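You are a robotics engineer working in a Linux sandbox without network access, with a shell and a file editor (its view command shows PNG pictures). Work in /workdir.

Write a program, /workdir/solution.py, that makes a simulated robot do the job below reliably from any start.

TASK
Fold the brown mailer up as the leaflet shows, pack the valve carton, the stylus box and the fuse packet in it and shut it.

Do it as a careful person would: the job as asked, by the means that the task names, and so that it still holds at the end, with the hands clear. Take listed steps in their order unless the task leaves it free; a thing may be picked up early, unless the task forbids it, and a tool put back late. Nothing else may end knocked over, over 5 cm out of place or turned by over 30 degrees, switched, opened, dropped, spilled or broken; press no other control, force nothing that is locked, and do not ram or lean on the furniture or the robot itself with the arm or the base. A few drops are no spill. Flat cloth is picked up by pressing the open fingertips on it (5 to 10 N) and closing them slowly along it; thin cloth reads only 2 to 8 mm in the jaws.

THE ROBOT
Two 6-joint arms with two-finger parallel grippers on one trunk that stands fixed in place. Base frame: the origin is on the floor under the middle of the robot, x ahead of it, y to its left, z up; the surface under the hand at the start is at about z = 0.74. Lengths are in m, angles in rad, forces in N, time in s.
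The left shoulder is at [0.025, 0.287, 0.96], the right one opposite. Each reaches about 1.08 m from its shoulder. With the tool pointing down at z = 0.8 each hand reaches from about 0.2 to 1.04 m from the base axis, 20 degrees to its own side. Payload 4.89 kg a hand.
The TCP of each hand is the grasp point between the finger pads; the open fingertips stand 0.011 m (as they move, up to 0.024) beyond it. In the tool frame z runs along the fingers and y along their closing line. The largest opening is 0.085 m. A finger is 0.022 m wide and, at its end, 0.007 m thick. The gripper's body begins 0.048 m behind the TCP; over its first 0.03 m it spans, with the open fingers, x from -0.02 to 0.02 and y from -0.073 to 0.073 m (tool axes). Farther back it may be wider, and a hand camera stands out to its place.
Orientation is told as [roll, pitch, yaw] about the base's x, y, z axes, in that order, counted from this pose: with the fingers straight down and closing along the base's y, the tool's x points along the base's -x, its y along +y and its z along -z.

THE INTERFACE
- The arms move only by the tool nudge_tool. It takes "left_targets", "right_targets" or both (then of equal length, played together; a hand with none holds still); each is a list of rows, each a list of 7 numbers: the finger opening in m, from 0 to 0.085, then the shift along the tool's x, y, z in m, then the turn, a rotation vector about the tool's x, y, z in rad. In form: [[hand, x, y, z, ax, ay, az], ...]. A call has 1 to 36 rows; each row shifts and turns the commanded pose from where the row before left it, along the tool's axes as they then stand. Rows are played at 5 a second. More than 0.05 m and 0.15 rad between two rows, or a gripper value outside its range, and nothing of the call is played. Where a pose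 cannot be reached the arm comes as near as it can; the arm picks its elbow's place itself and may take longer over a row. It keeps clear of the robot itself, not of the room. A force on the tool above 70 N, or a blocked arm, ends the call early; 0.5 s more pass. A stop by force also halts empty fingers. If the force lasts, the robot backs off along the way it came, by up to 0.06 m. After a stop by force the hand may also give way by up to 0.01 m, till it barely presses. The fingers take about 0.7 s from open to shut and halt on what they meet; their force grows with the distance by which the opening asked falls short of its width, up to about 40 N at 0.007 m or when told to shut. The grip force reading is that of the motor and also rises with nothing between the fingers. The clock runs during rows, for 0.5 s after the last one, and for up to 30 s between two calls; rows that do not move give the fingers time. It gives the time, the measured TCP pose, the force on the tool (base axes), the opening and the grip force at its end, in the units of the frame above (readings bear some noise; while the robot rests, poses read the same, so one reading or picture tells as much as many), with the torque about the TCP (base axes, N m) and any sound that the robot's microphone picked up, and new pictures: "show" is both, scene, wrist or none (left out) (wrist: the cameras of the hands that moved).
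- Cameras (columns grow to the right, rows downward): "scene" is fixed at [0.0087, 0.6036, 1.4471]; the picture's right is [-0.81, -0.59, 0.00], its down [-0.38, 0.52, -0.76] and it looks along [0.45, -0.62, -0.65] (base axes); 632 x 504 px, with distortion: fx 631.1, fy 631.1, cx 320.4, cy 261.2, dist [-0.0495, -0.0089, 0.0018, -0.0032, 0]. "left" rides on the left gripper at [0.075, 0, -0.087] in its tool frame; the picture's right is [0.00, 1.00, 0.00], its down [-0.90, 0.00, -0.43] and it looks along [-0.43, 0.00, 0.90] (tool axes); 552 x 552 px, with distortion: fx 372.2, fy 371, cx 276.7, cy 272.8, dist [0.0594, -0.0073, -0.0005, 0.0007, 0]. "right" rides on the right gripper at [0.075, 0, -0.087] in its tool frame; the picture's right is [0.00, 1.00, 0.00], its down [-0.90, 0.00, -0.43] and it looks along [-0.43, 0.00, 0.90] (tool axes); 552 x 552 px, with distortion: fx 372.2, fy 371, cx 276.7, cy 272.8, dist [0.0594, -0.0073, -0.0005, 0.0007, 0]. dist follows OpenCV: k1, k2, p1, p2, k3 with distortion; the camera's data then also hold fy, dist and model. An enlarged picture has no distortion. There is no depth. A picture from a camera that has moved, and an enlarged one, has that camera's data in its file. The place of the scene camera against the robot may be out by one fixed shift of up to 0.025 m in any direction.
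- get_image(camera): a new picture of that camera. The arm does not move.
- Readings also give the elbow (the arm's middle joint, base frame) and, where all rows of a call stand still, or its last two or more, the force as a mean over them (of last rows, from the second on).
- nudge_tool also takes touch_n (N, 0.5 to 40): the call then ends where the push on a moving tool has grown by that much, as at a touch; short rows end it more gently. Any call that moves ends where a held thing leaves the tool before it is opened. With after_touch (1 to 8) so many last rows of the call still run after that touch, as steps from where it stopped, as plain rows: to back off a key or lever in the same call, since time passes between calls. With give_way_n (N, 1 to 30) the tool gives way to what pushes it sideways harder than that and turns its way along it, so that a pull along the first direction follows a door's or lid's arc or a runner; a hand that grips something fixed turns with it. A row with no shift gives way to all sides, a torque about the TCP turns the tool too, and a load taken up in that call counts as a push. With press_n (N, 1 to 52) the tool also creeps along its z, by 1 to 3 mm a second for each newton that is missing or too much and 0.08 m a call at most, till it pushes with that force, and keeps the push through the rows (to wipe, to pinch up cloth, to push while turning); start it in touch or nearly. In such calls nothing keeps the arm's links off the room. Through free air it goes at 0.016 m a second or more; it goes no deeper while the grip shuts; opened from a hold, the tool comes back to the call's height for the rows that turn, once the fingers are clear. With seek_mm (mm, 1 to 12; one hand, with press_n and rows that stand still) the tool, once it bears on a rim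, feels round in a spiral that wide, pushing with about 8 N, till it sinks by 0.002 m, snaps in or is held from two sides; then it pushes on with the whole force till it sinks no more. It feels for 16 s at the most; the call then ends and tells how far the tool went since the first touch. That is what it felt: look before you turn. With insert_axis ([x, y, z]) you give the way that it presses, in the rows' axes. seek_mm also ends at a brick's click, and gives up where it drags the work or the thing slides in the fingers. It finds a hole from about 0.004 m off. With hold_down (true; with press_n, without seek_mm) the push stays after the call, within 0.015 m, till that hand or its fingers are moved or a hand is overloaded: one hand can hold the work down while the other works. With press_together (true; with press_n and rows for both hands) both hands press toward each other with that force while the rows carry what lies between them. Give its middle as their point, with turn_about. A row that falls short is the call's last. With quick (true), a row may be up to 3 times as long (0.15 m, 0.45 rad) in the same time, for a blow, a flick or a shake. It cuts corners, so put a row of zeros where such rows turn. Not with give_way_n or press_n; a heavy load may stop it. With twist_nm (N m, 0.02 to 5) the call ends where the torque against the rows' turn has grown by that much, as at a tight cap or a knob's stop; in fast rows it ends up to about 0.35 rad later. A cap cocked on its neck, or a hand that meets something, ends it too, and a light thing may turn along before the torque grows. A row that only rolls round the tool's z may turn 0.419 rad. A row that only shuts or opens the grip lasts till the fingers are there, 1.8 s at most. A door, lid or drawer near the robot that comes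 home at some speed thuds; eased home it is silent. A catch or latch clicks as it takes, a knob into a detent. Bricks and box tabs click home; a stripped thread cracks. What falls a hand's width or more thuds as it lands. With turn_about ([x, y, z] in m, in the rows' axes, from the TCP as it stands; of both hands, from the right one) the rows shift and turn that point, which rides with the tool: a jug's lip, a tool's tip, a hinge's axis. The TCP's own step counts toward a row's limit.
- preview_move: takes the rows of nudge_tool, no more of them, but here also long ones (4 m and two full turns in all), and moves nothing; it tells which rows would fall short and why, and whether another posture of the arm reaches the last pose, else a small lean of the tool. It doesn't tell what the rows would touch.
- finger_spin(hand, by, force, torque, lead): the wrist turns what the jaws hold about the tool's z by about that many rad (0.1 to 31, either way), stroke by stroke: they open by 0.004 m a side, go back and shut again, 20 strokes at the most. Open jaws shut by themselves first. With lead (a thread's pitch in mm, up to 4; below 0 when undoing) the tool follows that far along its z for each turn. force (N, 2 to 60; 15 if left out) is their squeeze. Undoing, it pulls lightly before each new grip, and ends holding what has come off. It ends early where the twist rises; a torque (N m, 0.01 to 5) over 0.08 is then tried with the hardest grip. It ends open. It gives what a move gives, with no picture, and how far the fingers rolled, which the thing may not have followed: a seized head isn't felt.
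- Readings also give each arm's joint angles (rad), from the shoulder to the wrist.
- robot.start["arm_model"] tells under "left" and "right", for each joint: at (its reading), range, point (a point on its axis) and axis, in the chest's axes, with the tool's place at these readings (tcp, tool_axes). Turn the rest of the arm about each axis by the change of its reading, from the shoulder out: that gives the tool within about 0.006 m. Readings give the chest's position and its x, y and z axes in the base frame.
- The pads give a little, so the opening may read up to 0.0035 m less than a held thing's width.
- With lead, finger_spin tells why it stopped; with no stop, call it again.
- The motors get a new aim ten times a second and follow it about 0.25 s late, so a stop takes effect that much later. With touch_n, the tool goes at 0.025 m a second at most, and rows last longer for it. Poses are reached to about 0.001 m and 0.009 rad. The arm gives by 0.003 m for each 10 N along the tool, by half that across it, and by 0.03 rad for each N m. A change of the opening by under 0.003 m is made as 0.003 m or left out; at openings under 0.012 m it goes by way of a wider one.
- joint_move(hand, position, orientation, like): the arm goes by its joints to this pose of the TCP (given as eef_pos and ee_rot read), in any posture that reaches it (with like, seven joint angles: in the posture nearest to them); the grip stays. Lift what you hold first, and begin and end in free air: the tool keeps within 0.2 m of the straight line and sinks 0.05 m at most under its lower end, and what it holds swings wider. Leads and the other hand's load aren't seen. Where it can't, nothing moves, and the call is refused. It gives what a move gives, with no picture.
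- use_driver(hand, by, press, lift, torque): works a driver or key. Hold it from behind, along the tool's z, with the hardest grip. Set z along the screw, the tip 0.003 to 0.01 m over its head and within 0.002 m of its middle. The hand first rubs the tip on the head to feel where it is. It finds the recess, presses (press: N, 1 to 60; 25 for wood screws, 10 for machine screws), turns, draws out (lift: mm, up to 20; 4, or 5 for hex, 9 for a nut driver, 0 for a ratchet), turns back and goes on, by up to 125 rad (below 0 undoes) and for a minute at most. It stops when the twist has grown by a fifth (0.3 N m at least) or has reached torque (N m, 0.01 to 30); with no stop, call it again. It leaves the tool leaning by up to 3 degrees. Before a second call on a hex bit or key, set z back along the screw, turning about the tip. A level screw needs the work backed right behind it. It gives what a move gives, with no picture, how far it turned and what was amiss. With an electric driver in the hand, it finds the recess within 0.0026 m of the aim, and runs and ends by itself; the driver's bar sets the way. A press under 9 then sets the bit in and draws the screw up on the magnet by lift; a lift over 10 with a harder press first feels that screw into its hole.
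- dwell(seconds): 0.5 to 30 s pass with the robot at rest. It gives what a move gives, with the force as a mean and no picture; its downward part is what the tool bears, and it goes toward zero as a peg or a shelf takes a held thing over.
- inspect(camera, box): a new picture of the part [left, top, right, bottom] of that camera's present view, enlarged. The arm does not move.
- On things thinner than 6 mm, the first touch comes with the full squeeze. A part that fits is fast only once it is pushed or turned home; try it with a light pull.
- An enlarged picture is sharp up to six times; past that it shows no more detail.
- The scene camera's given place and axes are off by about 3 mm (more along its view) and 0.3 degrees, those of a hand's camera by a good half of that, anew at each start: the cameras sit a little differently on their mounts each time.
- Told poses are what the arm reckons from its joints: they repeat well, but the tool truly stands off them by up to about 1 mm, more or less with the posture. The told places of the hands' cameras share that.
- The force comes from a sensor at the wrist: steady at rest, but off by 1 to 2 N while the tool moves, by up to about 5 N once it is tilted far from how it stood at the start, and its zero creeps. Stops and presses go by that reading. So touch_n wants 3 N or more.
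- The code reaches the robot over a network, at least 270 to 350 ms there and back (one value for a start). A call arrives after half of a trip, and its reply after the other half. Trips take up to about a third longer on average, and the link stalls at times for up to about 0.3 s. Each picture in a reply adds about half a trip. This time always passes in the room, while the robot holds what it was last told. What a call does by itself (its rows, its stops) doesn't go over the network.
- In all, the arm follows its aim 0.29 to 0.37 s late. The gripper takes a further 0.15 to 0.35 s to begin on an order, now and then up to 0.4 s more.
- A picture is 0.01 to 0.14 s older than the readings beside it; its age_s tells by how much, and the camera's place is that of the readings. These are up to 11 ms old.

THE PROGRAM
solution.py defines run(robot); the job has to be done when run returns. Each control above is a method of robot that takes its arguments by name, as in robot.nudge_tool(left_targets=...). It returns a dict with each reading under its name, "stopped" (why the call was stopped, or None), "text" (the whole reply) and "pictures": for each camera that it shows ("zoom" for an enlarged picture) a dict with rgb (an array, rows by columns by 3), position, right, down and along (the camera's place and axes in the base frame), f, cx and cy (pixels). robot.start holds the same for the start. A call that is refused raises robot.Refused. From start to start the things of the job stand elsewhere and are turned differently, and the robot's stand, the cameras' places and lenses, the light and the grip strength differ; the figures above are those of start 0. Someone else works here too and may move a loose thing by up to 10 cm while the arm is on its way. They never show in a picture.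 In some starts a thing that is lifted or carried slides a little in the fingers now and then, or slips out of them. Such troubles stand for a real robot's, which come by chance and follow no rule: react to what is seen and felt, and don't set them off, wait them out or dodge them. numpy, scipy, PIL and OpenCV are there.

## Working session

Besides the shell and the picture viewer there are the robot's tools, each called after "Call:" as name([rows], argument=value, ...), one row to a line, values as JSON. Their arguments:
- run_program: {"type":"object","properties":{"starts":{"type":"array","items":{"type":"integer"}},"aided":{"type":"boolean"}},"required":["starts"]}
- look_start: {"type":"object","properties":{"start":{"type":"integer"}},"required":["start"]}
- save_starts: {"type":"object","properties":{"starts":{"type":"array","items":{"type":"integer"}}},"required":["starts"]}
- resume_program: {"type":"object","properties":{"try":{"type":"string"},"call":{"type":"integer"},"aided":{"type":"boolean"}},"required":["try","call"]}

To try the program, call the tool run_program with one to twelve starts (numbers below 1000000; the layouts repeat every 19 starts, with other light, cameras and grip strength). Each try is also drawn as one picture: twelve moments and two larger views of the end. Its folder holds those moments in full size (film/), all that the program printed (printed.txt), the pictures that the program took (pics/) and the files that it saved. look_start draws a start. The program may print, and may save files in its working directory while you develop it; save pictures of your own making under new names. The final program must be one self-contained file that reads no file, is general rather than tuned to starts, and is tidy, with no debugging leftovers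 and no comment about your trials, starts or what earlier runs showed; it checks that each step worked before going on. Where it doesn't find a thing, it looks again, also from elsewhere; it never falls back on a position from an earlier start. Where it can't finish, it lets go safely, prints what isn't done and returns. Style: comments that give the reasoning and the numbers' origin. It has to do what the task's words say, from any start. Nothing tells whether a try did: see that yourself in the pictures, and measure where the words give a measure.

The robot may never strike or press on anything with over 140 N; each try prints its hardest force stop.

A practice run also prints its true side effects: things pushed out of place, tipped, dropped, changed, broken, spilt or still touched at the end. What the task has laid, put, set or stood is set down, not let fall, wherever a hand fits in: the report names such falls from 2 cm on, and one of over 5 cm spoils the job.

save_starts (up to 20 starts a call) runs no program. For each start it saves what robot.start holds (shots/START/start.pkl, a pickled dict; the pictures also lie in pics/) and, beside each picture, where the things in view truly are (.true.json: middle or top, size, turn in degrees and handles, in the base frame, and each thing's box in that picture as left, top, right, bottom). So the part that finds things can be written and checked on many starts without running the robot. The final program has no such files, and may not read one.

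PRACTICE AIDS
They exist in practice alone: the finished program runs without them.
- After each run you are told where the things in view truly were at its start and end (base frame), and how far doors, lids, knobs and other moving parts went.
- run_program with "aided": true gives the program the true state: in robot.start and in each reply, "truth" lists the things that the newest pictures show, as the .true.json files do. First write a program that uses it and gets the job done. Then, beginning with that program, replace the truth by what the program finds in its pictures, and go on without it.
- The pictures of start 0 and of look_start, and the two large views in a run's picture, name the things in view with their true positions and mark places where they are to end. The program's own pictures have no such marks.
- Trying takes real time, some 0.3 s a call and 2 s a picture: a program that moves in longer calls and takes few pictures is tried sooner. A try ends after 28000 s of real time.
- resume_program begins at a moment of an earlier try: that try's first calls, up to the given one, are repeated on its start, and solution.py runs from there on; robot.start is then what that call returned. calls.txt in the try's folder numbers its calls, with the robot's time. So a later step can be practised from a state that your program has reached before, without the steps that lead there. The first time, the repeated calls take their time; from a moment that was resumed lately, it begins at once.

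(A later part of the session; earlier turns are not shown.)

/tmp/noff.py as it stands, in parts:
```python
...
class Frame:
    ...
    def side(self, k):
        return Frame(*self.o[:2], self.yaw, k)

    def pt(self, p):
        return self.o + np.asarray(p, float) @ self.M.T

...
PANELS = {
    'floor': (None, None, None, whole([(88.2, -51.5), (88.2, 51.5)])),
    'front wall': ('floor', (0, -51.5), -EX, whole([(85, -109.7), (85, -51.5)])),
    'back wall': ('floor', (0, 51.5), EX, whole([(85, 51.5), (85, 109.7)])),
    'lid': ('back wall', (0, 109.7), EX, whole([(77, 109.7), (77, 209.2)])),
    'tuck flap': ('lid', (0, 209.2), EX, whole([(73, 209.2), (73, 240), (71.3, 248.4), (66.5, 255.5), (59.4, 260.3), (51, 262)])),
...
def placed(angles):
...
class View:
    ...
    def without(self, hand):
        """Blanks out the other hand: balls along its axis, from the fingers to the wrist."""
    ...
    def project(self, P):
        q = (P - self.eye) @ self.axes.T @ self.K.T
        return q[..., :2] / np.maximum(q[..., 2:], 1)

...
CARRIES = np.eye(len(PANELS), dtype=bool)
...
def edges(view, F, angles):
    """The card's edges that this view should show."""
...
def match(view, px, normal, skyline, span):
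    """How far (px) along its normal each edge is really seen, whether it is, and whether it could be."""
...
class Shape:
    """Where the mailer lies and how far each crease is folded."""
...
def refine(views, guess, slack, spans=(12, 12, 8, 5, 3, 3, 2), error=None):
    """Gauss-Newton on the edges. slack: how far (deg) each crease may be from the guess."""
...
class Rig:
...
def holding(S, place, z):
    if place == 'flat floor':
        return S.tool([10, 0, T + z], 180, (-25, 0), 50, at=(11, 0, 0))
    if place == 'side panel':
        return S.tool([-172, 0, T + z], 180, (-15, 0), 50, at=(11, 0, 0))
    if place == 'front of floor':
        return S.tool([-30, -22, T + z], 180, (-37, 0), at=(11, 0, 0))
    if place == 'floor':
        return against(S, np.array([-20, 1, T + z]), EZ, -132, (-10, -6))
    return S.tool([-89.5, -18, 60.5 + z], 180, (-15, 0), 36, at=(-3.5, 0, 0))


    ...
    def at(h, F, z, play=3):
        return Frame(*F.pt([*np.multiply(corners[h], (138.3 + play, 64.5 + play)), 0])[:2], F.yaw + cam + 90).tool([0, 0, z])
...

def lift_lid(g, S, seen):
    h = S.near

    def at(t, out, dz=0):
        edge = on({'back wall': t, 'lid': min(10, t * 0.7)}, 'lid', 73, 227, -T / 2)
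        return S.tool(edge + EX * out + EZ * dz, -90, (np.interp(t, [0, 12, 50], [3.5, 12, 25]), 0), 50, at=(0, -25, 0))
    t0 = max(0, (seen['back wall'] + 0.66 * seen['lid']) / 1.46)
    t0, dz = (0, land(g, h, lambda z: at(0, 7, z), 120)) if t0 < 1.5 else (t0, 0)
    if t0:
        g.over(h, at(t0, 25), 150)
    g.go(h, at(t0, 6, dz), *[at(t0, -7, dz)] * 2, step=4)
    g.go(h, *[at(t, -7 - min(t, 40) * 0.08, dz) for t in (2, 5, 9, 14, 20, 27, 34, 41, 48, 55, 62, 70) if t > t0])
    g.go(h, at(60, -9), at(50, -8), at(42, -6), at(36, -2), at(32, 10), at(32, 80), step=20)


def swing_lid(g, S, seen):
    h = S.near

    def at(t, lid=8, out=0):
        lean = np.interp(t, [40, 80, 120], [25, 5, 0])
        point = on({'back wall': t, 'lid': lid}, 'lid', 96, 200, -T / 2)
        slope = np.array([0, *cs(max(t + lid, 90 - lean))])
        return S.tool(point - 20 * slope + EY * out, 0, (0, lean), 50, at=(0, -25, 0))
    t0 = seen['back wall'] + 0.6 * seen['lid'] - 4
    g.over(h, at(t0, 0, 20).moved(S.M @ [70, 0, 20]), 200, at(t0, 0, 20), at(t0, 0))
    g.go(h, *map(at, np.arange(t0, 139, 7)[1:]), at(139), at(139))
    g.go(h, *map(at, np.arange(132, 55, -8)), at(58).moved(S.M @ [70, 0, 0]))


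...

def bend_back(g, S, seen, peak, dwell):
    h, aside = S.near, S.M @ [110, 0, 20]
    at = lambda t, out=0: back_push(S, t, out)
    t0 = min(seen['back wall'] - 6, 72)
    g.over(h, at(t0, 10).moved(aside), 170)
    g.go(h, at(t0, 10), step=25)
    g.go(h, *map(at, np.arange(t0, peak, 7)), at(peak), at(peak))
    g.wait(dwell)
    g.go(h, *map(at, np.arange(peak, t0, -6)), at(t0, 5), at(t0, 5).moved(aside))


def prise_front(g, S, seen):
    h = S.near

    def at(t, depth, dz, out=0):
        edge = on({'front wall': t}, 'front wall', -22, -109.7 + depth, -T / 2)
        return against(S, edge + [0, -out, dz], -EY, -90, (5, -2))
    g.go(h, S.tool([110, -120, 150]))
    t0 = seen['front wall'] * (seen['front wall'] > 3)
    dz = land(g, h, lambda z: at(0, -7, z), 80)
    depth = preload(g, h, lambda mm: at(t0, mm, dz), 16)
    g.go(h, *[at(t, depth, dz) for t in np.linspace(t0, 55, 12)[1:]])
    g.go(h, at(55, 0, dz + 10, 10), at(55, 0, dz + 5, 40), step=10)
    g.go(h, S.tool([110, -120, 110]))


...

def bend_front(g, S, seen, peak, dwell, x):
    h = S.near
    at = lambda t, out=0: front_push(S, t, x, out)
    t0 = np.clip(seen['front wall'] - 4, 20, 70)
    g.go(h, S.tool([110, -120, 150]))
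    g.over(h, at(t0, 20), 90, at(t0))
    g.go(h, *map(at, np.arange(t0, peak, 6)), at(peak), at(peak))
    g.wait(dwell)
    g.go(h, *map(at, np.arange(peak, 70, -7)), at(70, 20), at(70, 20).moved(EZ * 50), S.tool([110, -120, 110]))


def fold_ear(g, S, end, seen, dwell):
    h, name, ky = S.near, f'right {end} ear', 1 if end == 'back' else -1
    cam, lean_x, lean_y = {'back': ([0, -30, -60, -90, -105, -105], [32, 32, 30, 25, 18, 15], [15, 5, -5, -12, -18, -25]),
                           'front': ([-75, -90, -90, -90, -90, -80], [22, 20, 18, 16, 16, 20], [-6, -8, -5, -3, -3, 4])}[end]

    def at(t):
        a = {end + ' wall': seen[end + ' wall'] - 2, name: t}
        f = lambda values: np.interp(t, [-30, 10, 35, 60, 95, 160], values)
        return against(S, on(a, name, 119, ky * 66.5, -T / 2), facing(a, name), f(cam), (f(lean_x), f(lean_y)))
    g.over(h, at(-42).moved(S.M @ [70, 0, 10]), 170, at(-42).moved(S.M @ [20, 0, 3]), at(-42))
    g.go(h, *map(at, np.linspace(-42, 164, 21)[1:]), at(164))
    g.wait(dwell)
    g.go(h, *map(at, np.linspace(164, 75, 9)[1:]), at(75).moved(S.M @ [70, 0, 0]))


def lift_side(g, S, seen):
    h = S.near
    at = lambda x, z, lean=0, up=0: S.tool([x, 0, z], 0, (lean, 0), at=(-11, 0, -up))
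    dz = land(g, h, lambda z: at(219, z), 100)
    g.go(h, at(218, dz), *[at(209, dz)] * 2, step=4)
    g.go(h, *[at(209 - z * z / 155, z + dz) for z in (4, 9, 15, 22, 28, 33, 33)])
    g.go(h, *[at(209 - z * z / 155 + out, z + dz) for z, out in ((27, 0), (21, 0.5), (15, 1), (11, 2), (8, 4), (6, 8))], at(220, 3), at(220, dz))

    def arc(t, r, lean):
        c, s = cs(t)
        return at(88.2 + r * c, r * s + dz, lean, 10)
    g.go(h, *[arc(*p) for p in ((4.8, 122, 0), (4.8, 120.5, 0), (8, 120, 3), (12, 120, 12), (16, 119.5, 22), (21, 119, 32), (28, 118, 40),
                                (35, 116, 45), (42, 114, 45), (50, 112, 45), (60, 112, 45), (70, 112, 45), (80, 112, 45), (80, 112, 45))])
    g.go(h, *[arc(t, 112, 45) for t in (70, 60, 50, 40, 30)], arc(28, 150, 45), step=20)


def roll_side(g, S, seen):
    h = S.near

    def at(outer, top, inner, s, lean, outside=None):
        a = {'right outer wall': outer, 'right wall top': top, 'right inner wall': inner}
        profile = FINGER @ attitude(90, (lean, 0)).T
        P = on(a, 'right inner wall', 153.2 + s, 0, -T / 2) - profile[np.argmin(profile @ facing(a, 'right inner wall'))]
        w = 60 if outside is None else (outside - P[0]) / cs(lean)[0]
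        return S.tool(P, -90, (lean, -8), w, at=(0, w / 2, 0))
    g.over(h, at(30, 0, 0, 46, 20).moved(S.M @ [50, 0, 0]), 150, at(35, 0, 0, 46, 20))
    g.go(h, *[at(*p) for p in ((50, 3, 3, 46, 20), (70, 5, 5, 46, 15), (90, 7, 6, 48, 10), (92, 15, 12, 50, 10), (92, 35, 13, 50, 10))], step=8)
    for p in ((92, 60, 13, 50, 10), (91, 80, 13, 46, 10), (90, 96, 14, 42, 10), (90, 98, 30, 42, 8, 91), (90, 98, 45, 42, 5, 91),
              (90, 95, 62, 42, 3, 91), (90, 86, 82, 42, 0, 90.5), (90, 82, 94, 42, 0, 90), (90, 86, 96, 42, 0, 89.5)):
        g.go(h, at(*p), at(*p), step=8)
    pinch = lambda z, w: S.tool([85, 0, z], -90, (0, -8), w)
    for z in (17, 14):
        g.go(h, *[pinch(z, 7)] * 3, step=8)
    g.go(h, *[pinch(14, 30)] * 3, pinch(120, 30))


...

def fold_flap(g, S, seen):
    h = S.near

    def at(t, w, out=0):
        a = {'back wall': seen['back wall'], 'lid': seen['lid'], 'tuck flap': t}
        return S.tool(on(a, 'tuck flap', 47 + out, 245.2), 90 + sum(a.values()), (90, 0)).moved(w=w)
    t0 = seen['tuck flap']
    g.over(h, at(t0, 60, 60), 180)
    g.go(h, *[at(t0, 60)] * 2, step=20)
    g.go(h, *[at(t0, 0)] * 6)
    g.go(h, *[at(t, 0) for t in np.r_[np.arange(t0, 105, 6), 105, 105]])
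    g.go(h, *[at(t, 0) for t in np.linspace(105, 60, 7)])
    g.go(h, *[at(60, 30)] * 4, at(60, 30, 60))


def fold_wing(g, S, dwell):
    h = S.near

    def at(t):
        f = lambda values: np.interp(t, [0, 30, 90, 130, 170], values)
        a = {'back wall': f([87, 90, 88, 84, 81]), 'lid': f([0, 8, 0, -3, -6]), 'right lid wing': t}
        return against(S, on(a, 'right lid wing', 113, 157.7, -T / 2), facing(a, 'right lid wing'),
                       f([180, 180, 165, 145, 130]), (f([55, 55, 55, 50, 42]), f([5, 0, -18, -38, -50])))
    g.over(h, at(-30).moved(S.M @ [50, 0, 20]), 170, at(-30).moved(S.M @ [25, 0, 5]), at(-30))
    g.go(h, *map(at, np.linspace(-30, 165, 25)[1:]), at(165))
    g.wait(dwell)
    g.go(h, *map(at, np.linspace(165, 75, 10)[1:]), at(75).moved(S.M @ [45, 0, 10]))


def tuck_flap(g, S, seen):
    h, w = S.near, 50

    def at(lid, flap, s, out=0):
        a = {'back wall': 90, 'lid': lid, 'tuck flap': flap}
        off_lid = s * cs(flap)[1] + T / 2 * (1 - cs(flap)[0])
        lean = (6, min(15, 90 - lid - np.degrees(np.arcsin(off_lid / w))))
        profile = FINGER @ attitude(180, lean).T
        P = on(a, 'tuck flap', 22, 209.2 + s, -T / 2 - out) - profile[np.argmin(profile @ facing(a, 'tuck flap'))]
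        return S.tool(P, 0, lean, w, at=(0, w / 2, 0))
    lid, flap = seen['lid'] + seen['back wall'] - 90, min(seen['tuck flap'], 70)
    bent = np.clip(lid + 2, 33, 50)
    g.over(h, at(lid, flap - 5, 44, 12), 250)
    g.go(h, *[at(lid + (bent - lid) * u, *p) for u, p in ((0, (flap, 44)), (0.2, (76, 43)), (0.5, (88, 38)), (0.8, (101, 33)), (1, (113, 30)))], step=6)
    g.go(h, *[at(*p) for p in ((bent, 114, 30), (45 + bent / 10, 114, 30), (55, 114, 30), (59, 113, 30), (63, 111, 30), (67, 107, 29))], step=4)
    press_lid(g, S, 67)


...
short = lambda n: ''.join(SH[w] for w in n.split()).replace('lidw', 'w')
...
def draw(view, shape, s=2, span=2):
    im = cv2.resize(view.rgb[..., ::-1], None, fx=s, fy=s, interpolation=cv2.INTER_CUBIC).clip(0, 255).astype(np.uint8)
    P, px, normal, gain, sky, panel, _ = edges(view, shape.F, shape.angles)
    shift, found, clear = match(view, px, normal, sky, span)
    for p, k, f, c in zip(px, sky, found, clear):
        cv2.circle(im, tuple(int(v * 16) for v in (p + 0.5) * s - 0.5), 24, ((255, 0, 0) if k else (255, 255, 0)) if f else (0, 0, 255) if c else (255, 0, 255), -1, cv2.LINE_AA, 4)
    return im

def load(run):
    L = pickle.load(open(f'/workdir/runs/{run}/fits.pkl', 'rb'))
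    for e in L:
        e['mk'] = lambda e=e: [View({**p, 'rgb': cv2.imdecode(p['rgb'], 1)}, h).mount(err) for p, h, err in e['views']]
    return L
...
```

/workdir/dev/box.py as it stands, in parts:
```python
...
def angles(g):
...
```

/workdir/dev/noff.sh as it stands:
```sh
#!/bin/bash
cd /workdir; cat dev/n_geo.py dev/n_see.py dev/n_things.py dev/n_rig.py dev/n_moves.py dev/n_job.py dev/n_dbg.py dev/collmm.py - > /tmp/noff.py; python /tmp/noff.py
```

View /tmp/a.png

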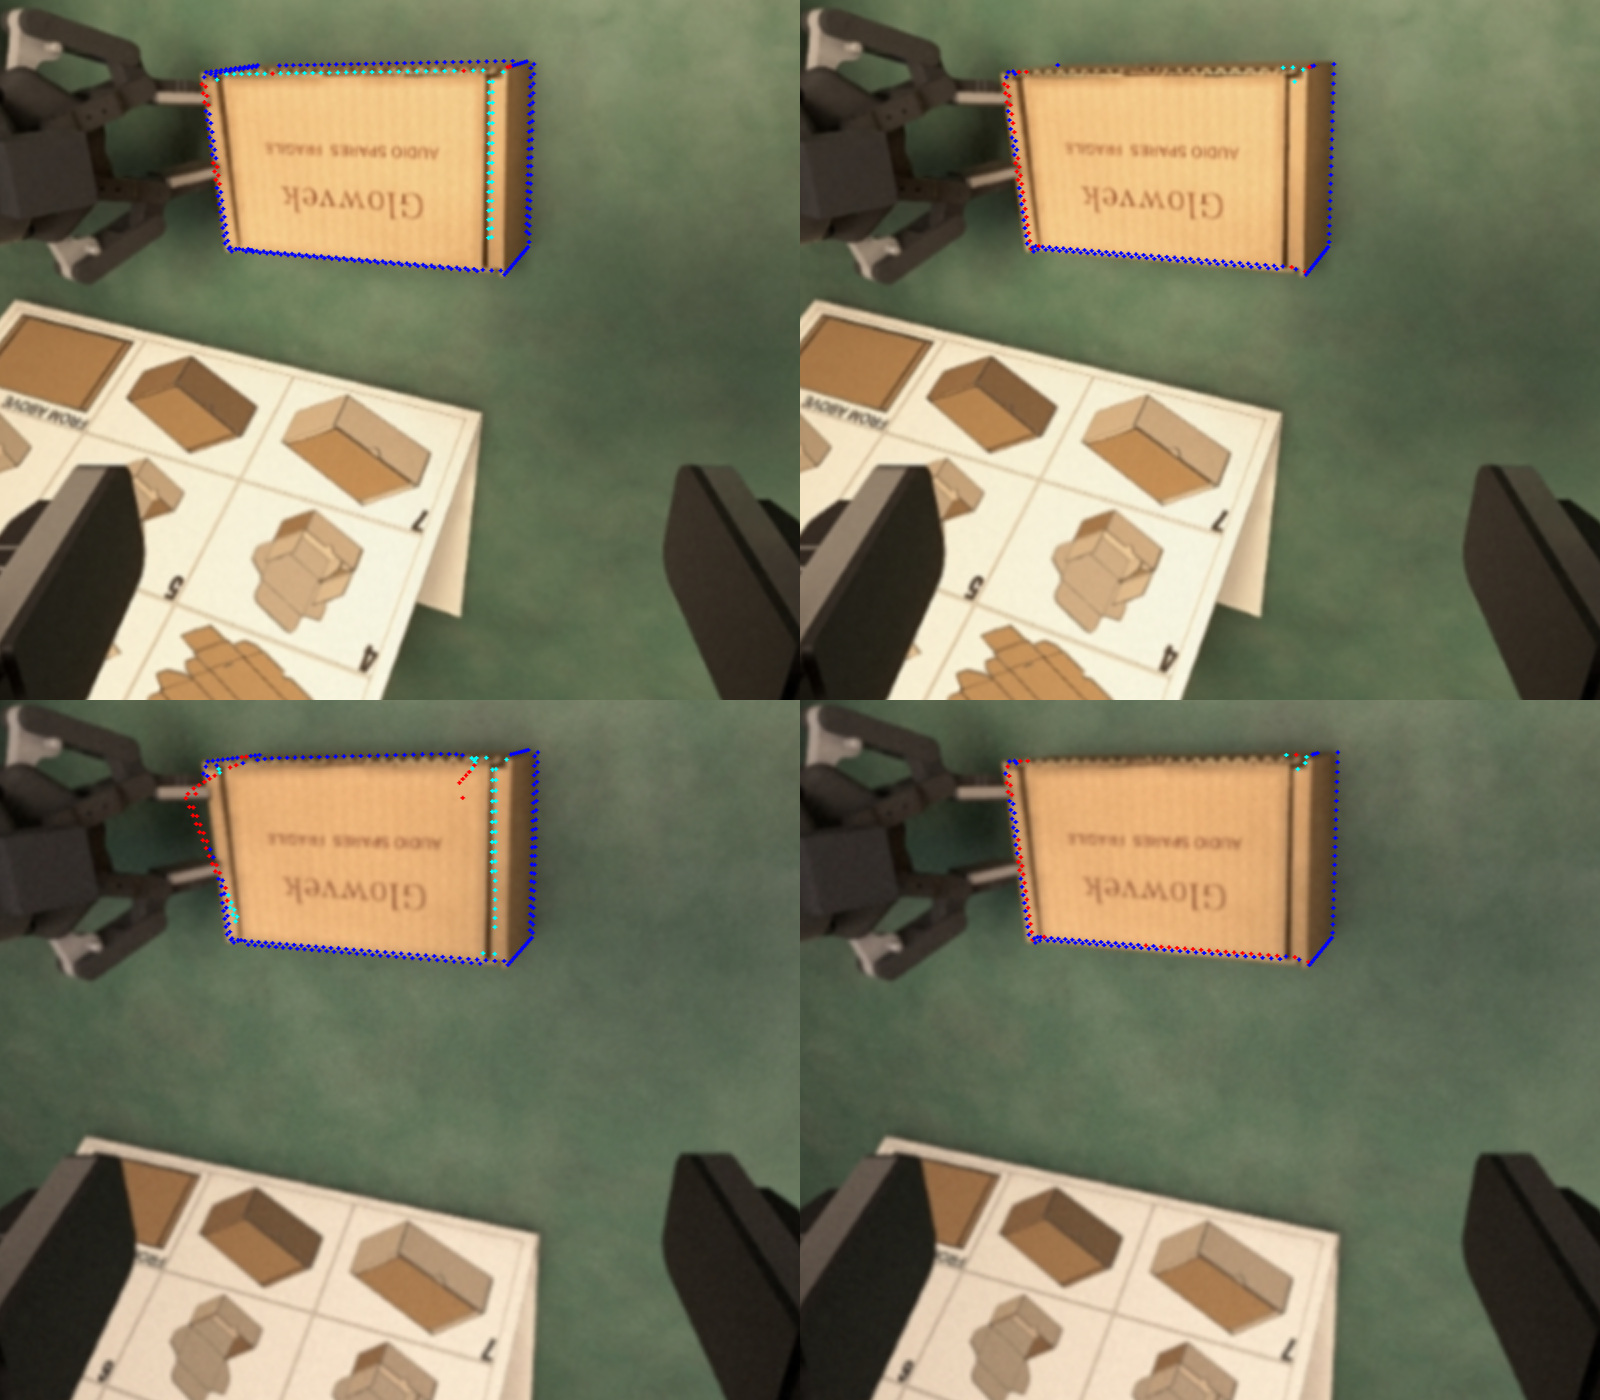

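```bash
cd /workdir; nproc; ls runs/*/fits.pkl | wc -l; ls runs/*/fits.pkl | tr '\n' ' '; cat > /tmp/b1.py <<'E'
import glob, multiprocessing as mp
PLACE={'lift_lid':'flat floor','swing_lid':'side panel','prise_front':'front of floor','fold_ear':'floor','lift_side':'floor','seat':'floor','roll_side':'floor','fold_flap':'rim','fold_wing':'rim','press_lid':'rim','tuck_flap':'rim'}
def silhouette(view, shape):
    mask = np.zeros(view.rgb.shape[:2], np.uint8)
    for name, (R, t) in placed(shape.angles).items():
        corners = np.array([(x, y, z) for x, y in PANELS[name][3] for z in (-T/2, T/2)]) @ R.T + t
        cv2.fillConvexPoly(mask, cv2.convexHull(np.int32(view.project(shape.F.pt(corners)).round())), 1)
    return mask
def feats(views, s):
    f=np.zeros(6)
    for v in views:
        P,px,normal,gain,sky,panel,_=edges(v,s.F,s.angles)
        sh,found,clear=match(v,px,normal,sky,2)
        m=silhouette(v,s)
        inner=cv2.erode(m,np.ones((5,5)))>0; outer=cv2.dilate(m,np.ones((5,5)))==0
        card=np.uint8(v.kind[...,0]>0.5)
        lab=cv2.connectedComponents(card)[1]
        own=np.isin(lab,np.unique(lab[inner&(card>0)]))&(card>0)
        f+=[(found&sky).sum(),(found&~sky).sum(),(clear&~found&sky).sum(),(clear&~found&~sky).sum(),(v.kind[...,1][inner]>0.5).sum(),(own&outer).sum()]
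    return f
def work(run):
    out=[]
    try: L=load(run)
    except Exception as ex: return out
    seen_ears=False
    for e in L:
        if not e['guesses'] or not e['true'] or e['cur'] not in list(PLACE)+['bend_back','bend_front']: continue
        if e['cur']=='fold_ear': seen_ears=True
        place=PLACE.get(e['cur'], 'floor' if seen_ears else 'side panel')
        views=e['mk'](); F=Frame(*e['prior'][0]); k=1 if views[0].hand=='right' else -1
        for v in views: v.without(holding(F.side(k),place,0))
        c=[]
        for gs in e['guesses']:
            s=refine(views,Shape(F,{**e['prior'][1],**gs}),e['slack'])
            c.append((s.angles,feats(views,s),s.score,s.sound))
        out.append(dict(run=run,n=e['n'],cur=e['cur'],key=list(e['guesses'][0]),true=e['true'][1],fresh=e['fresh'],fit=e['fit'][1],c=c))
    return out
runs=[p.split('/')[-2] for p in sorted(glob.glob('/workdir/runs/*/fits.pkl'))]
with mp.Pool(8) as p: R=sum(p.map(work,runs,1),[])
pickle.dump(R,open('/tmp/bench.pkl','wb')); print(len(R))
E
export OMP_NUM_THREADS=1 OPENBLAS_NUM_THREADS=1; time dev/noff.sh < /tmp/b1.py
```

```text
2
29
runs/043_start20/fits.pkl runs/043_start21/fits.pkl runs/044_start20/fits.pkl runs/044_start21/fits.pkl runs/045_start20/fits.pkl runs/045_start21/fits.pkl runs/048_start21/fits.pkl runs/049_start21/fits.pkl runs/050_start21/fits.pkl runs/051_start21/fits.pkl runs/052_start19/fits.pkl runs/052_start20/fits.pkl runs/052_start4/fits.pkl runs/052_start7/fits.pkl runs/053_start4/fits.pkl runs/054_start20/fits.pkl runs/055_start20/fits.pkl runs/056_start23/fits.pkl runs/056_start41/fits.pkl runs/056_start43/fits.pkl runs/056_start44/fits.pkl runs/056_start46/fits.pkl runs/056_start47/fits.pkl runs/057_start23/fits.pkl runs/057_start41/fits.pkl runs/057_start47/fits.pkl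 runs/057_start49/fits.pkl runs/057_start51/fits.pkl runs/057_start53/fits.pkl 287
real	1m1.081s
user	1m58.415s
sys	0m0.691s
```

```bash
cd /workdir; cat > /tmp/b2.py <<'E'
import pickle, numpy as np, itertools
R=pickle.load(open('/tmp/bench.pkl','rb'))
def key(e): return e['key'][0]
def ev(w,show=False):
    bad=[]; marg=[]
    for e in R:
        k=key(e)
        if k not in e['fresh']: continue
        t=e['true'][k]; sc=np.array([c[1]@w for c in e['c']]); err=np.array([abs(c[0][k]-t) for c in e['c']])
        tol=15 if 'outer' in k else 8
        if err[sc.argmax()]>tol: bad.append((e['run'],e['n'],e['cur'],k,round(t),round(e['c'][sc.argmax()][0][k]),(err<=tol).any()))
        if (err<=tol).any() and (err>tol+5).any(): marg.append(sc[err<=tol].max()-sc[err>tol+5].max())
    if show:
        for b in bad: print(b)
    return len(bad),np.round(np.percentile(marg,[2,10,50]),1)
print(ev(np.array([1,1,-1,-1,0,0]),True))
for w in ([1,.3,-1,-1,0,0],[1,.3,-1,-.3,0,0],[.3,.3,-1,-1,0,0],[1,1,-1,-1,-.05,-.05],[.3,.3,-1,-1,-.05,-.05],[0,0,-1,-1,-.05,-.05],[0,.3,-1,-.3,-.05,-.05],[0,0,0,0,-1,-1],[0,.5,0,-.5,-.05,-.05],[0,.5,0,-.5,-.1,-.1]):
    print(w,ev(np.array(w)))
for e in R:
    if (e['run'],e['n']) in (('057_start47',0),) or e['cur']=='press_lid' and e['run'] in('057_start23','057_start51') or e['cur']=='fold_ear' and abs(e['fit'][key(e)]-e['true'][key(e)])>15:
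        print(e['run'],e['n'],key(e),e['true'][key(e)])
        for c in e['c']: print('   ',round(c[0][key(e)]),c[1],c[3])
E
python /tmp/b2.py
```

```text
('050_start21', 396, 'tuck_flap', 'lid', 27, 120, np.True_)
('051_start21', 395, 'press_lid', 'lid', 91, 70, np.False_)
('052_start19', 339, 'press_lid', 'lid', 91, 67, np.False_)
('052_start7', 340, 'press_lid', 'lid', 91, 123, np.False_)
('056_start41', 86, 'lift_lid', 'back wall', 8, 0, np.True_)
('056_start43', 348, 'press_lid', 'lid', 91, 121, np.False_)
('056_start44', 355, 'press_lid', 'lid', 91, 67, np.True_)
('056_start46', 349, 'press_lid', 'lid', 91, 122, np.False_)
('057_start23', 343, 'press_lid', 'lid', 91, 121, np.False_)
('057_start41', 353, 'press_lid', 'lid', 91, 102, np.False_)
('057_start47', 360, 'press_lid', 'lid', 91, 124, np.True_)
('057_start49', 119, 'prise_front', 'front wall', 23, -2, np.True_)
('057_start49', 156, 'fold_ear', 'right front ear', 87, 77, np.True_)
('057_start49', 356, 'press_lid', 'lid', 91, 120, np.False_)
('057_start51', 166, 'fold_ear', 'right front ear', 88, 12, np.True_)
('057_start51', 359, 'press_lid', 'lid', 91, 73, np.False_)
('057_start51', 365, 'press_lid', 'lid', 92, 72, np.False_)
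('057_start53', 358, 'press_lid', 'lid', 91, 71, np.False_)
('057_start53', 364, 'press_lid', 'lid', 92, 68, np.True_)
(19, array([-8.1, 18. , 56. ]))
[1, 0.3, -1, -1, 0, 0] (19, array([-8.8, 10.9, 40.3]))
[1, 0.3, -1, -0.3, 0, 0] (18, array([-14.4,   8.1,  32.8]))
[0.3, 0.3, -1, -1, 0, 0] (19, array([-12.9,   7.1,  24.2]))
[1, 1, -1, -1, -0.05, -0.05] (18, array([-7.6, 17.4, 63.3]))
[0.3, 0.3, -1, -1, -0.05, -0.05] (20, array([-3. ,  6.9, 30. ]))
[0, 0, -1, -1, -0.05, -0.05] (26, array([-5.1,  1.1, 19.8]))
[0, 0.3, -1, -0.3, -0.05, -0.05] (19, array([-3.7,  3.3, 22.9]))
[0, 0, 0, 0, -1, -1] (78, array([-66. , -13. , 135.5]))
[0, 0.5, 0, -0.5, -0.05, -0.05] (18, array([-1.5,  5.5, 19.9]))
[0, 0.5, 0, -0.5, -0.1, -0.1] (18, array([-3.1,  5.5, 24.6]))
057_start23 343 lid 91.4
    21 [156.  74.  13.  31. 637. 128.] True
    21 [158.  74.  13.  31. 637. 128.] True
    33 [146.  52.  24.  18. 277.   0.] True
    63 [ 152.   19.   48.   14. 2692.   71.] True
    67 [201.  20.  11.  17.   0. 152.] True
    116 [205.  63.  12.  59.   0. 218.] True
    121 [204.  65.  13.   2.   0. 218.] True
057_start47 161 right back ear 90.7
    -15 [157.  26.  41.   4. 626.  57.] False
    32 [153.  26.  33.  11. 119.  65.] False
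    33 [153.  26.  33.  12. 119.  65.] False
    45 [160.  27.  28.  12.  42.  57.] False
    60 [164.  30.  25.   3.  15.  65.] False
    65 [165.  30.  23.   3.  15.  57.] False
    93 [164.  43.  29.   3.  14.  57.] False
    93 [163.  43.  30.   3.  14.  54.] False
    93 [165.  43.  28.   3.  14.  57.] False
    93 [162.  43.  31.   3.  14.  57.] False
057_start51 166 right front ear 88.4
    -3 [185.  19.  23.   1.  24.  84.] True
    8 [186.  38.   0.  10.  20. 270.] True
    12 [187.  37.   0.   9.   9. 183.] True
    33 [199.  21.   3.   8.   7.   3.] True
    48 [186.  22.  22.   7.   9. 196.] True
    66 [186.  23.  23.   6.   2.  84.] True
    91 [186.  33.  29.   0.   2.  57.] True
    91 [186.  33.  27.   0.   2.  57.] True
    92 [186.  33.  23.   0.   2.  57.] True
    92 [186.  33.  28.   0.   2.  57.] True
057_start51 359 lid 91.4
    22 [131.  65.  14.  48. 735.  78.] True
    22 [113.  70.  10.  52. 748.  78.] False
    35 [120.  44.  22.  33. 249.   0.] True
    63 [ 153.   21.   49.   14. 2932.   80.] True
    73 [190.  44.  11.  11.   1. 165.] True
    113 [168.  50.   8.  71.   0. 208.] True
    119 [168.  52.   8.  71.   0. 208.] True
057_start51 365 lid 91.5
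    22 [116.  68.  11.  45. 688.  77.] True
    22 [119.  69.  11.  38. 697.  77.] True
    35 [147.  42.  22.  34. 241.   0.] True
    60 [ 155.   20.   48.   14. 2787.   44.] True
    72 [195.  39.   8.  10.   0. 156.] True
    114 [175.  54.   7.  68.   0. 200.] True
    120 [170.  57.   8.  43.   2. 200.] True
```

```bash
cd /workdir; cat > /tmp/t1.py <<'E'
ims=[]
for run,n,name,place in (('057_start51',166,'right front ear','floor'),('057_start47',161,'right back ear','floor')):
    L=load(run)
    e=[x for x in L if x['n']==n][0]
    F=Frame(*e['prior'][0])
    v=e['mk']()[0].without(holding(F,place,0))
    row=[]
    for a in (90,33):
        s=refine([v],Shape(F,{**e['prior'][1],name:a}),e['slack'])
        print(run,{short(k):round(a) for k,a in s.angles.items() if abs(a)>2}, s.found.sum(), s.missed.sum(), {short(k):int(m) for k,m in zip(PANELS,s.missed) if m and k!='floor'})
        row.append(draw(v,s)[50:750,150:950])
    print({short(k):round(a) for k,a in e['true'][1].items() if abs(a)>2})
    ims.append(np.hstack(row))
cv2.imwrite('/tmp/a.png',np.vstack(ims))
E
dev/noff.sh < /tmp/t1.py
```

```text
057_start51 {'f': 83, 'b': 75, 'Lfe': -13, 'Lbe': -11, 'Rfe': 91, 'Rbe': 93, 'Rw': 2} 219.0 28.0 {'f': 18, 'Lfe': 4, 'Rfe': 1}
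057_start51 {'f': 80, 'b': 75, 'Lfe': -13, 'Lbe': -11, 'Rfe': 33, 'Rbe': 93, 'Rw': 2} 214.0 17.0 {'f': 5, 'Lfe': 3, 'Rfe': 9}
{'f': 81, 'b': 75, 'Lfe': -12, 'Lbe': -12, 'Rfe': 88, 'Rbe': 90}
057_start47 {'f': 90, 'b': 78, 'tuck': 3, 'Lfe': -11, 'Lbe': -13, 'Rfe': -6, 'Rbe': 93} 146.0 91.0 {'f': 2, 'b': 1, 'lid': 12, 'tuck': 48, 'Lfe': 1, 'Lw': 13, 'Rfe': 1, 'Rin': 1, 'Rw': 11}
057_start47 {'f': 90, 'b': 78, 'tuck': 3, 'Lfe': -10, 'Lbe': -13, 'Rfe': -6, 'Rbe': 54} 128.0 96.0 {'f': 2, 'lid': 12, 'tuck': 48, 'Lfe': 1, 'Lw': 13, 'Rfe': 1, 'Rbe': 9, 'Rw': 10}
{'f': 87, 'b': 76, 'Lfe': -10, 'Lbe': -13, 'Rfe': -10, 'Rbe': 91}
```

View /tmp/a.png

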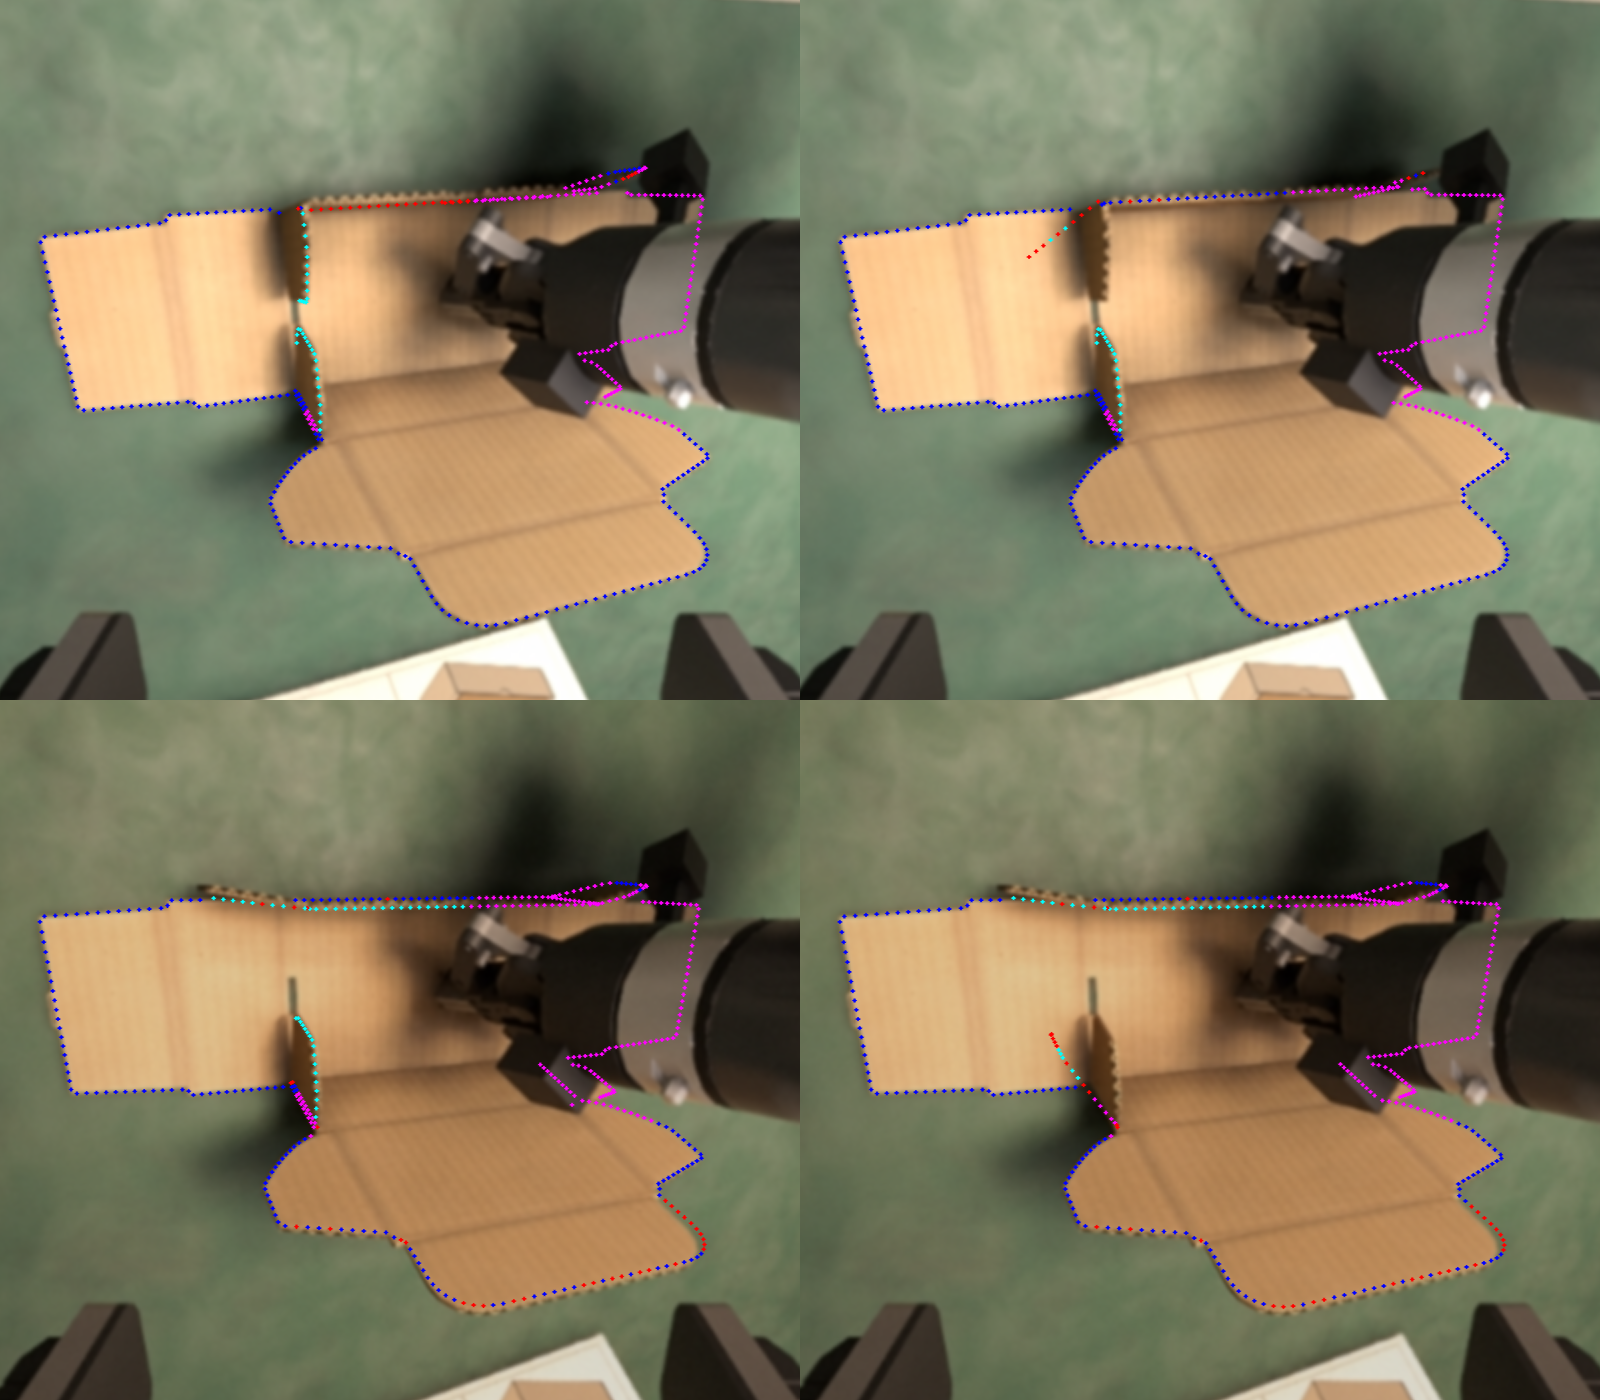

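```bash
cd /workdir; cat > /tmp/b1.py <<'E'
import glob, multiprocessing as mp
PLACE={'lift_lid':'flat floor','swing_lid':'side panel','prise_front':'front of floor','fold_ear':'floor','lift_side':'floor','seat':'floor','roll_side':'floor','fold_flap':'rim','fold_wing':'rim','press_lid':'rim','tuck_flap':'rim'}
def feats(views, s):
    f=np.zeros((3,4,len(PANELS)))
    for v in views:
        P,px,normal,gain,sky,panel,_=edges(v,s.F,s.angles)
        for i,span in enumerate((2,3,4)):
            sh,found,clear=match(v,px,normal,sky,span)
            for j,m in enumerate((found&sky,found&~sky,clear&~found&sky,clear&~found&~sky)): np.add.at(f[i,j],panel,m)
    return f
def work(run):
    out=[]
    L=load(run)
    seen_ears=False
    for e in L:
        if not e['guesses'] or not e['true'] or e['cur'] not in list(PLACE)+['bend_back','bend_front']: continue
        if e['cur']=='fold_ear': seen_ears=True
        place=PLACE.get(e['cur'], 'floor' if seen_ears else 'side panel')
        views=e['mk'](); F=Frame(*e['prior'][0]); k=1 if views[0].hand=='right' else -1
        for v in views: v.without(holding(F.side(k),place,0))
        c=[]
        for gs in e['guesses']:
            s=refine(views,Shape(F,{**e['prior'][1],**gs}),e['slack'])
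            c.append((s.angles,feats(views,s),s.score,s.sound))
        moved=CARRIES[[list(PANELS).index(n) for n in e['guesses'][0]]].any(0)
        out.append(dict(run=run,n=e['n'],cur=e['cur'],key=list(e['guesses'][0]),true=e['true'][1],fresh=e['fresh'],fit=e['fit'][1],c=c,moved=moved))
    return out
runs=[p.split('/')[-2] for p in sorted(glob.glob('/workdir/runs/*/fits.pkl'))]
with mp.Pool(2) as p: R=sum(p.map(work,runs,1),[])
pickle.dump(R,open('/tmp/bench.pkl','wb')); print(len(R))
E
export OMP_NUM_THREADS=1 OPENBLAS_NUM_THREADS=1; time dev/noff.sh < /tmp/b1.py
cat > /tmp/b2.py <<'E'
import pickle, numpy as np, itertools
R=[e for e in pickle.load(open('/tmp/bench.pkl','rb')) if e['key'][0]!='lid']
def key(e): return e['key'][0]
def ev(i,w,o,show=False):
    bad=[]; marg=[]; ratio=[]
    for e in R:
        k=key(e)
        if k not in e['fresh']: continue
        t=e['true'][k]; sc=np.array([(np.array(w)@c[1][i])@np.where(e['moved'],1,o) for c in e['c']]); err=np.array([abs(c[0][k]-t) for c in e['c']])
        tol=15 if 'outer' in k else 8
        if err[sc.argmax()]>tol: bad.append((e['run'],e['n'],e['cur'],k,round(t),round(e['c'][sc.argmax()][0][k]),(err<=tol).any()))
        f=e['c'][sc.argmax()][1][i].sum(1); ratio.append((f[2]+f[3])/(f[0]+f[1]))
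        if (err<=tol).any() and (err>tol+5).any(): marg.append(sc[err<=tol].max()-sc[err>tol+5].max())
    if show:
        for b in bad: print('    ',b)
    return len(bad),np.round(np.sort(marg)[[0,1,2,5,10,25,100]],1),np.round(np.sort(ratio)[[-1,-2,-5,-20,100]],2)
for i in range(3):
  for w in ([1,1,-1,-1],[1,1,-2,-2],[.5,1,-1,-1]):
    for o in (1,.25,0): print(i+2,w,o,ev(i,w,o,show=(o==.25 and w==[1,1,-1,-1])))
E
python /tmp/b2.py
```

```text
287
2 [1, 1, -1, -1] 1 (4, array([-19., -15.,  -1.,  11.,  15.,  22.,  59.]), array([0.56, 0.46, 0.43, 0.28, 0.08]))
     ('056_start41', 86, 'lift_lid', 'back wall', 8, 0, np.True_)
     ('057_start49', 156, 'fold_ear', 'right front ear', 87, 77, np.True_)
2 [1, 1, -1, -1] 0.25 (2, array([ 6.8,  8.5,  9.5, 11. , 13.2, 17.8, 48. ]), array([0.53, 0.46, 0.43, 0.28, 0.08]))
2 [1, 1, -1, -1] 0 (1, array([ 4.,  6.,  8., 11., 12., 16., 43.]), array([0.64, 0.53, 0.45, 0.28, 0.08]))
2 [1, 1, -2, -2] 1 (3, array([-33., -27.,   3.,  13.,  16.,  26.,  72.]), array([0.53, 0.46, 0.43, 0.26, 0.08]))
2 [1, 1, -2, -2] 0.25 (2, array([ 7. ,  8.8,  9. , 13. , 17. , 21. , 54.2]), array([0.53, 0.46, 0.43, 0.27, 0.08]))
2 [1, 1, -2, -2] 0 (1, array([ 4.,  6.,  7., 13., 16., 20., 50.]), array([0.53, 0.47, 0.44, 0.28, 0.08]))
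2 [0.5, 1, -1, -1] 1 (4, array([-18.5, -17. ,  -3. ,  11. ,  13. ,  17.5,  47.5]), array([0.53, 0.46, 0.44, 0.27, 0.08]))
2 [0.5, 1, -1, -1] 0.25 (2, array([ 8.5,  8.5,  9.8, 11. , 13.1, 16.4, 40.8]), array([0.53, 0.46, 0.44, 0.28, 0.08]))
2 [0.5, 1, -1, -1] 0 (1, array([ 7. ,  9.5, 10. , 11. , 12.5, 15. , 40. ]), array([0.64, 0.53, 0.45, 0.28, 0.08]))
3 [1, 1, -1, -1] 1 (5, array([-20., -11.,  -4.,   5.,   9.,  18.,  58.]), array([0.47, 0.41, 0.38, 0.23, 0.06]))
     ('056_start41', 86, 'lift_lid', 'back wall', 8, 0, np.True_)
     ('057_start47', 129, 'prise_front', 'front wall', 22, -2, np.True_)
     ('057_start49', 156, 'fold_ear', 'right front ear', 87, 77, np.True_)
3 [1, 1, -1, -1] 0.25 (3, array([-0.2,  0.2,  3.5,  6.8,  9. , 14. , 46. ]), array([0.47, 0.44, 0.39, 0.23, 0.06]))
3 [1, 1, -1, -1] 0 (1, array([ 1.,  2.,  4.,  6.,  7., 13., 41.]), array([0.47, 0.44, 0.4 , 0.23, 0.06]))
3 [1, 1, -2, -2] 1 (5, array([-34.,  -4.,   3.,   7.,  14.,  22.,  72.]), array([0.47, 0.41, 0.38, 0.23, 0.06]))
3 [1, 1, -2, -2] 0.25 (1, array([ 3. ,  4.2,  6.8,  7. , 11. , 17.8, 54. ]), array([0.47, 0.41, 0.38, 0.23, 0.06]))
3 [1, 1, -2, -2] 0 (1, array([ 2.,  4.,  4.,  7.,  9., 16., 49.]), array([0.47, 0.42, 0.38, 0.23, 0.06]))
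3 [0.5, 1, -1, -1] 1 (6, array([-20.5, -11. ,  -4. ,   3.5,   8. ,  16. ,  47.5]), array([0.47, 0.41, 0.38, 0.23, 0.06]))
3 [0.5, 1, -1, -1] 0.25 (3, array([-0.1,  0. ,  3.2,  6.9,  8.8, 13.5, 40.1]), array([0.47, 0.44, 0.39, 0.23, 0.06]))
3 [0.5, 1, -1, -1] 0 (1, array([ 1. ,  2. ,  3.5,  6. ,  8. , 13. , 39. ]), array([0.47, 0.44, 0.4 , 0.23, 0.06]))
4 [1, 1, -1, -1] 1 (6, array([-11., -11.,  -2.,   1.,  10.,  16.,  54.]), array([0.39, 0.39, 0.38, 0.21, 0.06]))
     ('056_start41', 86, 'lift_lid', 'back wall', 8, 0, np.True_)
     ('057_start47', 129, 'prise_front', 'front wall', 22, -2, np.True_)
     ('057_start49', 156, 'fold_ear', 'right front ear', 87, 77, np.True_)
4 [1, 1, -1, -1] 0.25 (3, array([-2. ,  0.2,  0.2,  5.8,  8. , 11.2, 39.5]), array([0.39, 0.39, 0.38, 0.22, 0.06]))
4 [1, 1, -1, -1] 0 (2, array([ 0.,  1.,  4.,  4.,  7.,  9., 35.]), array([0.41, 0.39, 0.38, 0.22, 0.06]))
4 [1, 1, -2, -2] 1 (5, array([-6., -5., -4.,  6., 12., 18., 66.]), array([0.39, 0.39, 0.38, 0.21, 0.06]))
4 [1, 1, -2, -2] 0.25 (2, array([ 0.2,  2. ,  4.2,  6.8, 10. , 13.8, 51. ]), array([0.39, 0.39, 0.38, 0.21, 0.06]))
4 [1, 1, -2, -2] 0 (1, array([ 1.,  2.,  4.,  6.,  9., 12., 47.]), array([0.41, 0.39, 0.38, 0.21, 0.06]))
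4 [0.5, 1, -1, -1] 1 (7, array([-11. ,  -9.5,  -6.5,   1.5,   8.5,  13. ,  47. ]), array([0.39, 0.39, 0.38, 0.21, 0.06]))
4 [0.5, 1, -1, -1] 0.25 (4, array([-1.6, -0.1,  0.8,  4.9,  6.8, 10.6, 37.6]), array([0.39, 0.39, 0.38, 0.21, 0.06]))
4 [0.5, 1, -1, -1] 0 (1, array([ 0.5,  1. ,  3.5,  4. ,  7. , 10. , 34.5]), array([0.41, 0.39, 0.38, 0.21, 0.06]))
real	0m54.545s
user	1m42.722s
sys	0m0.296s
```

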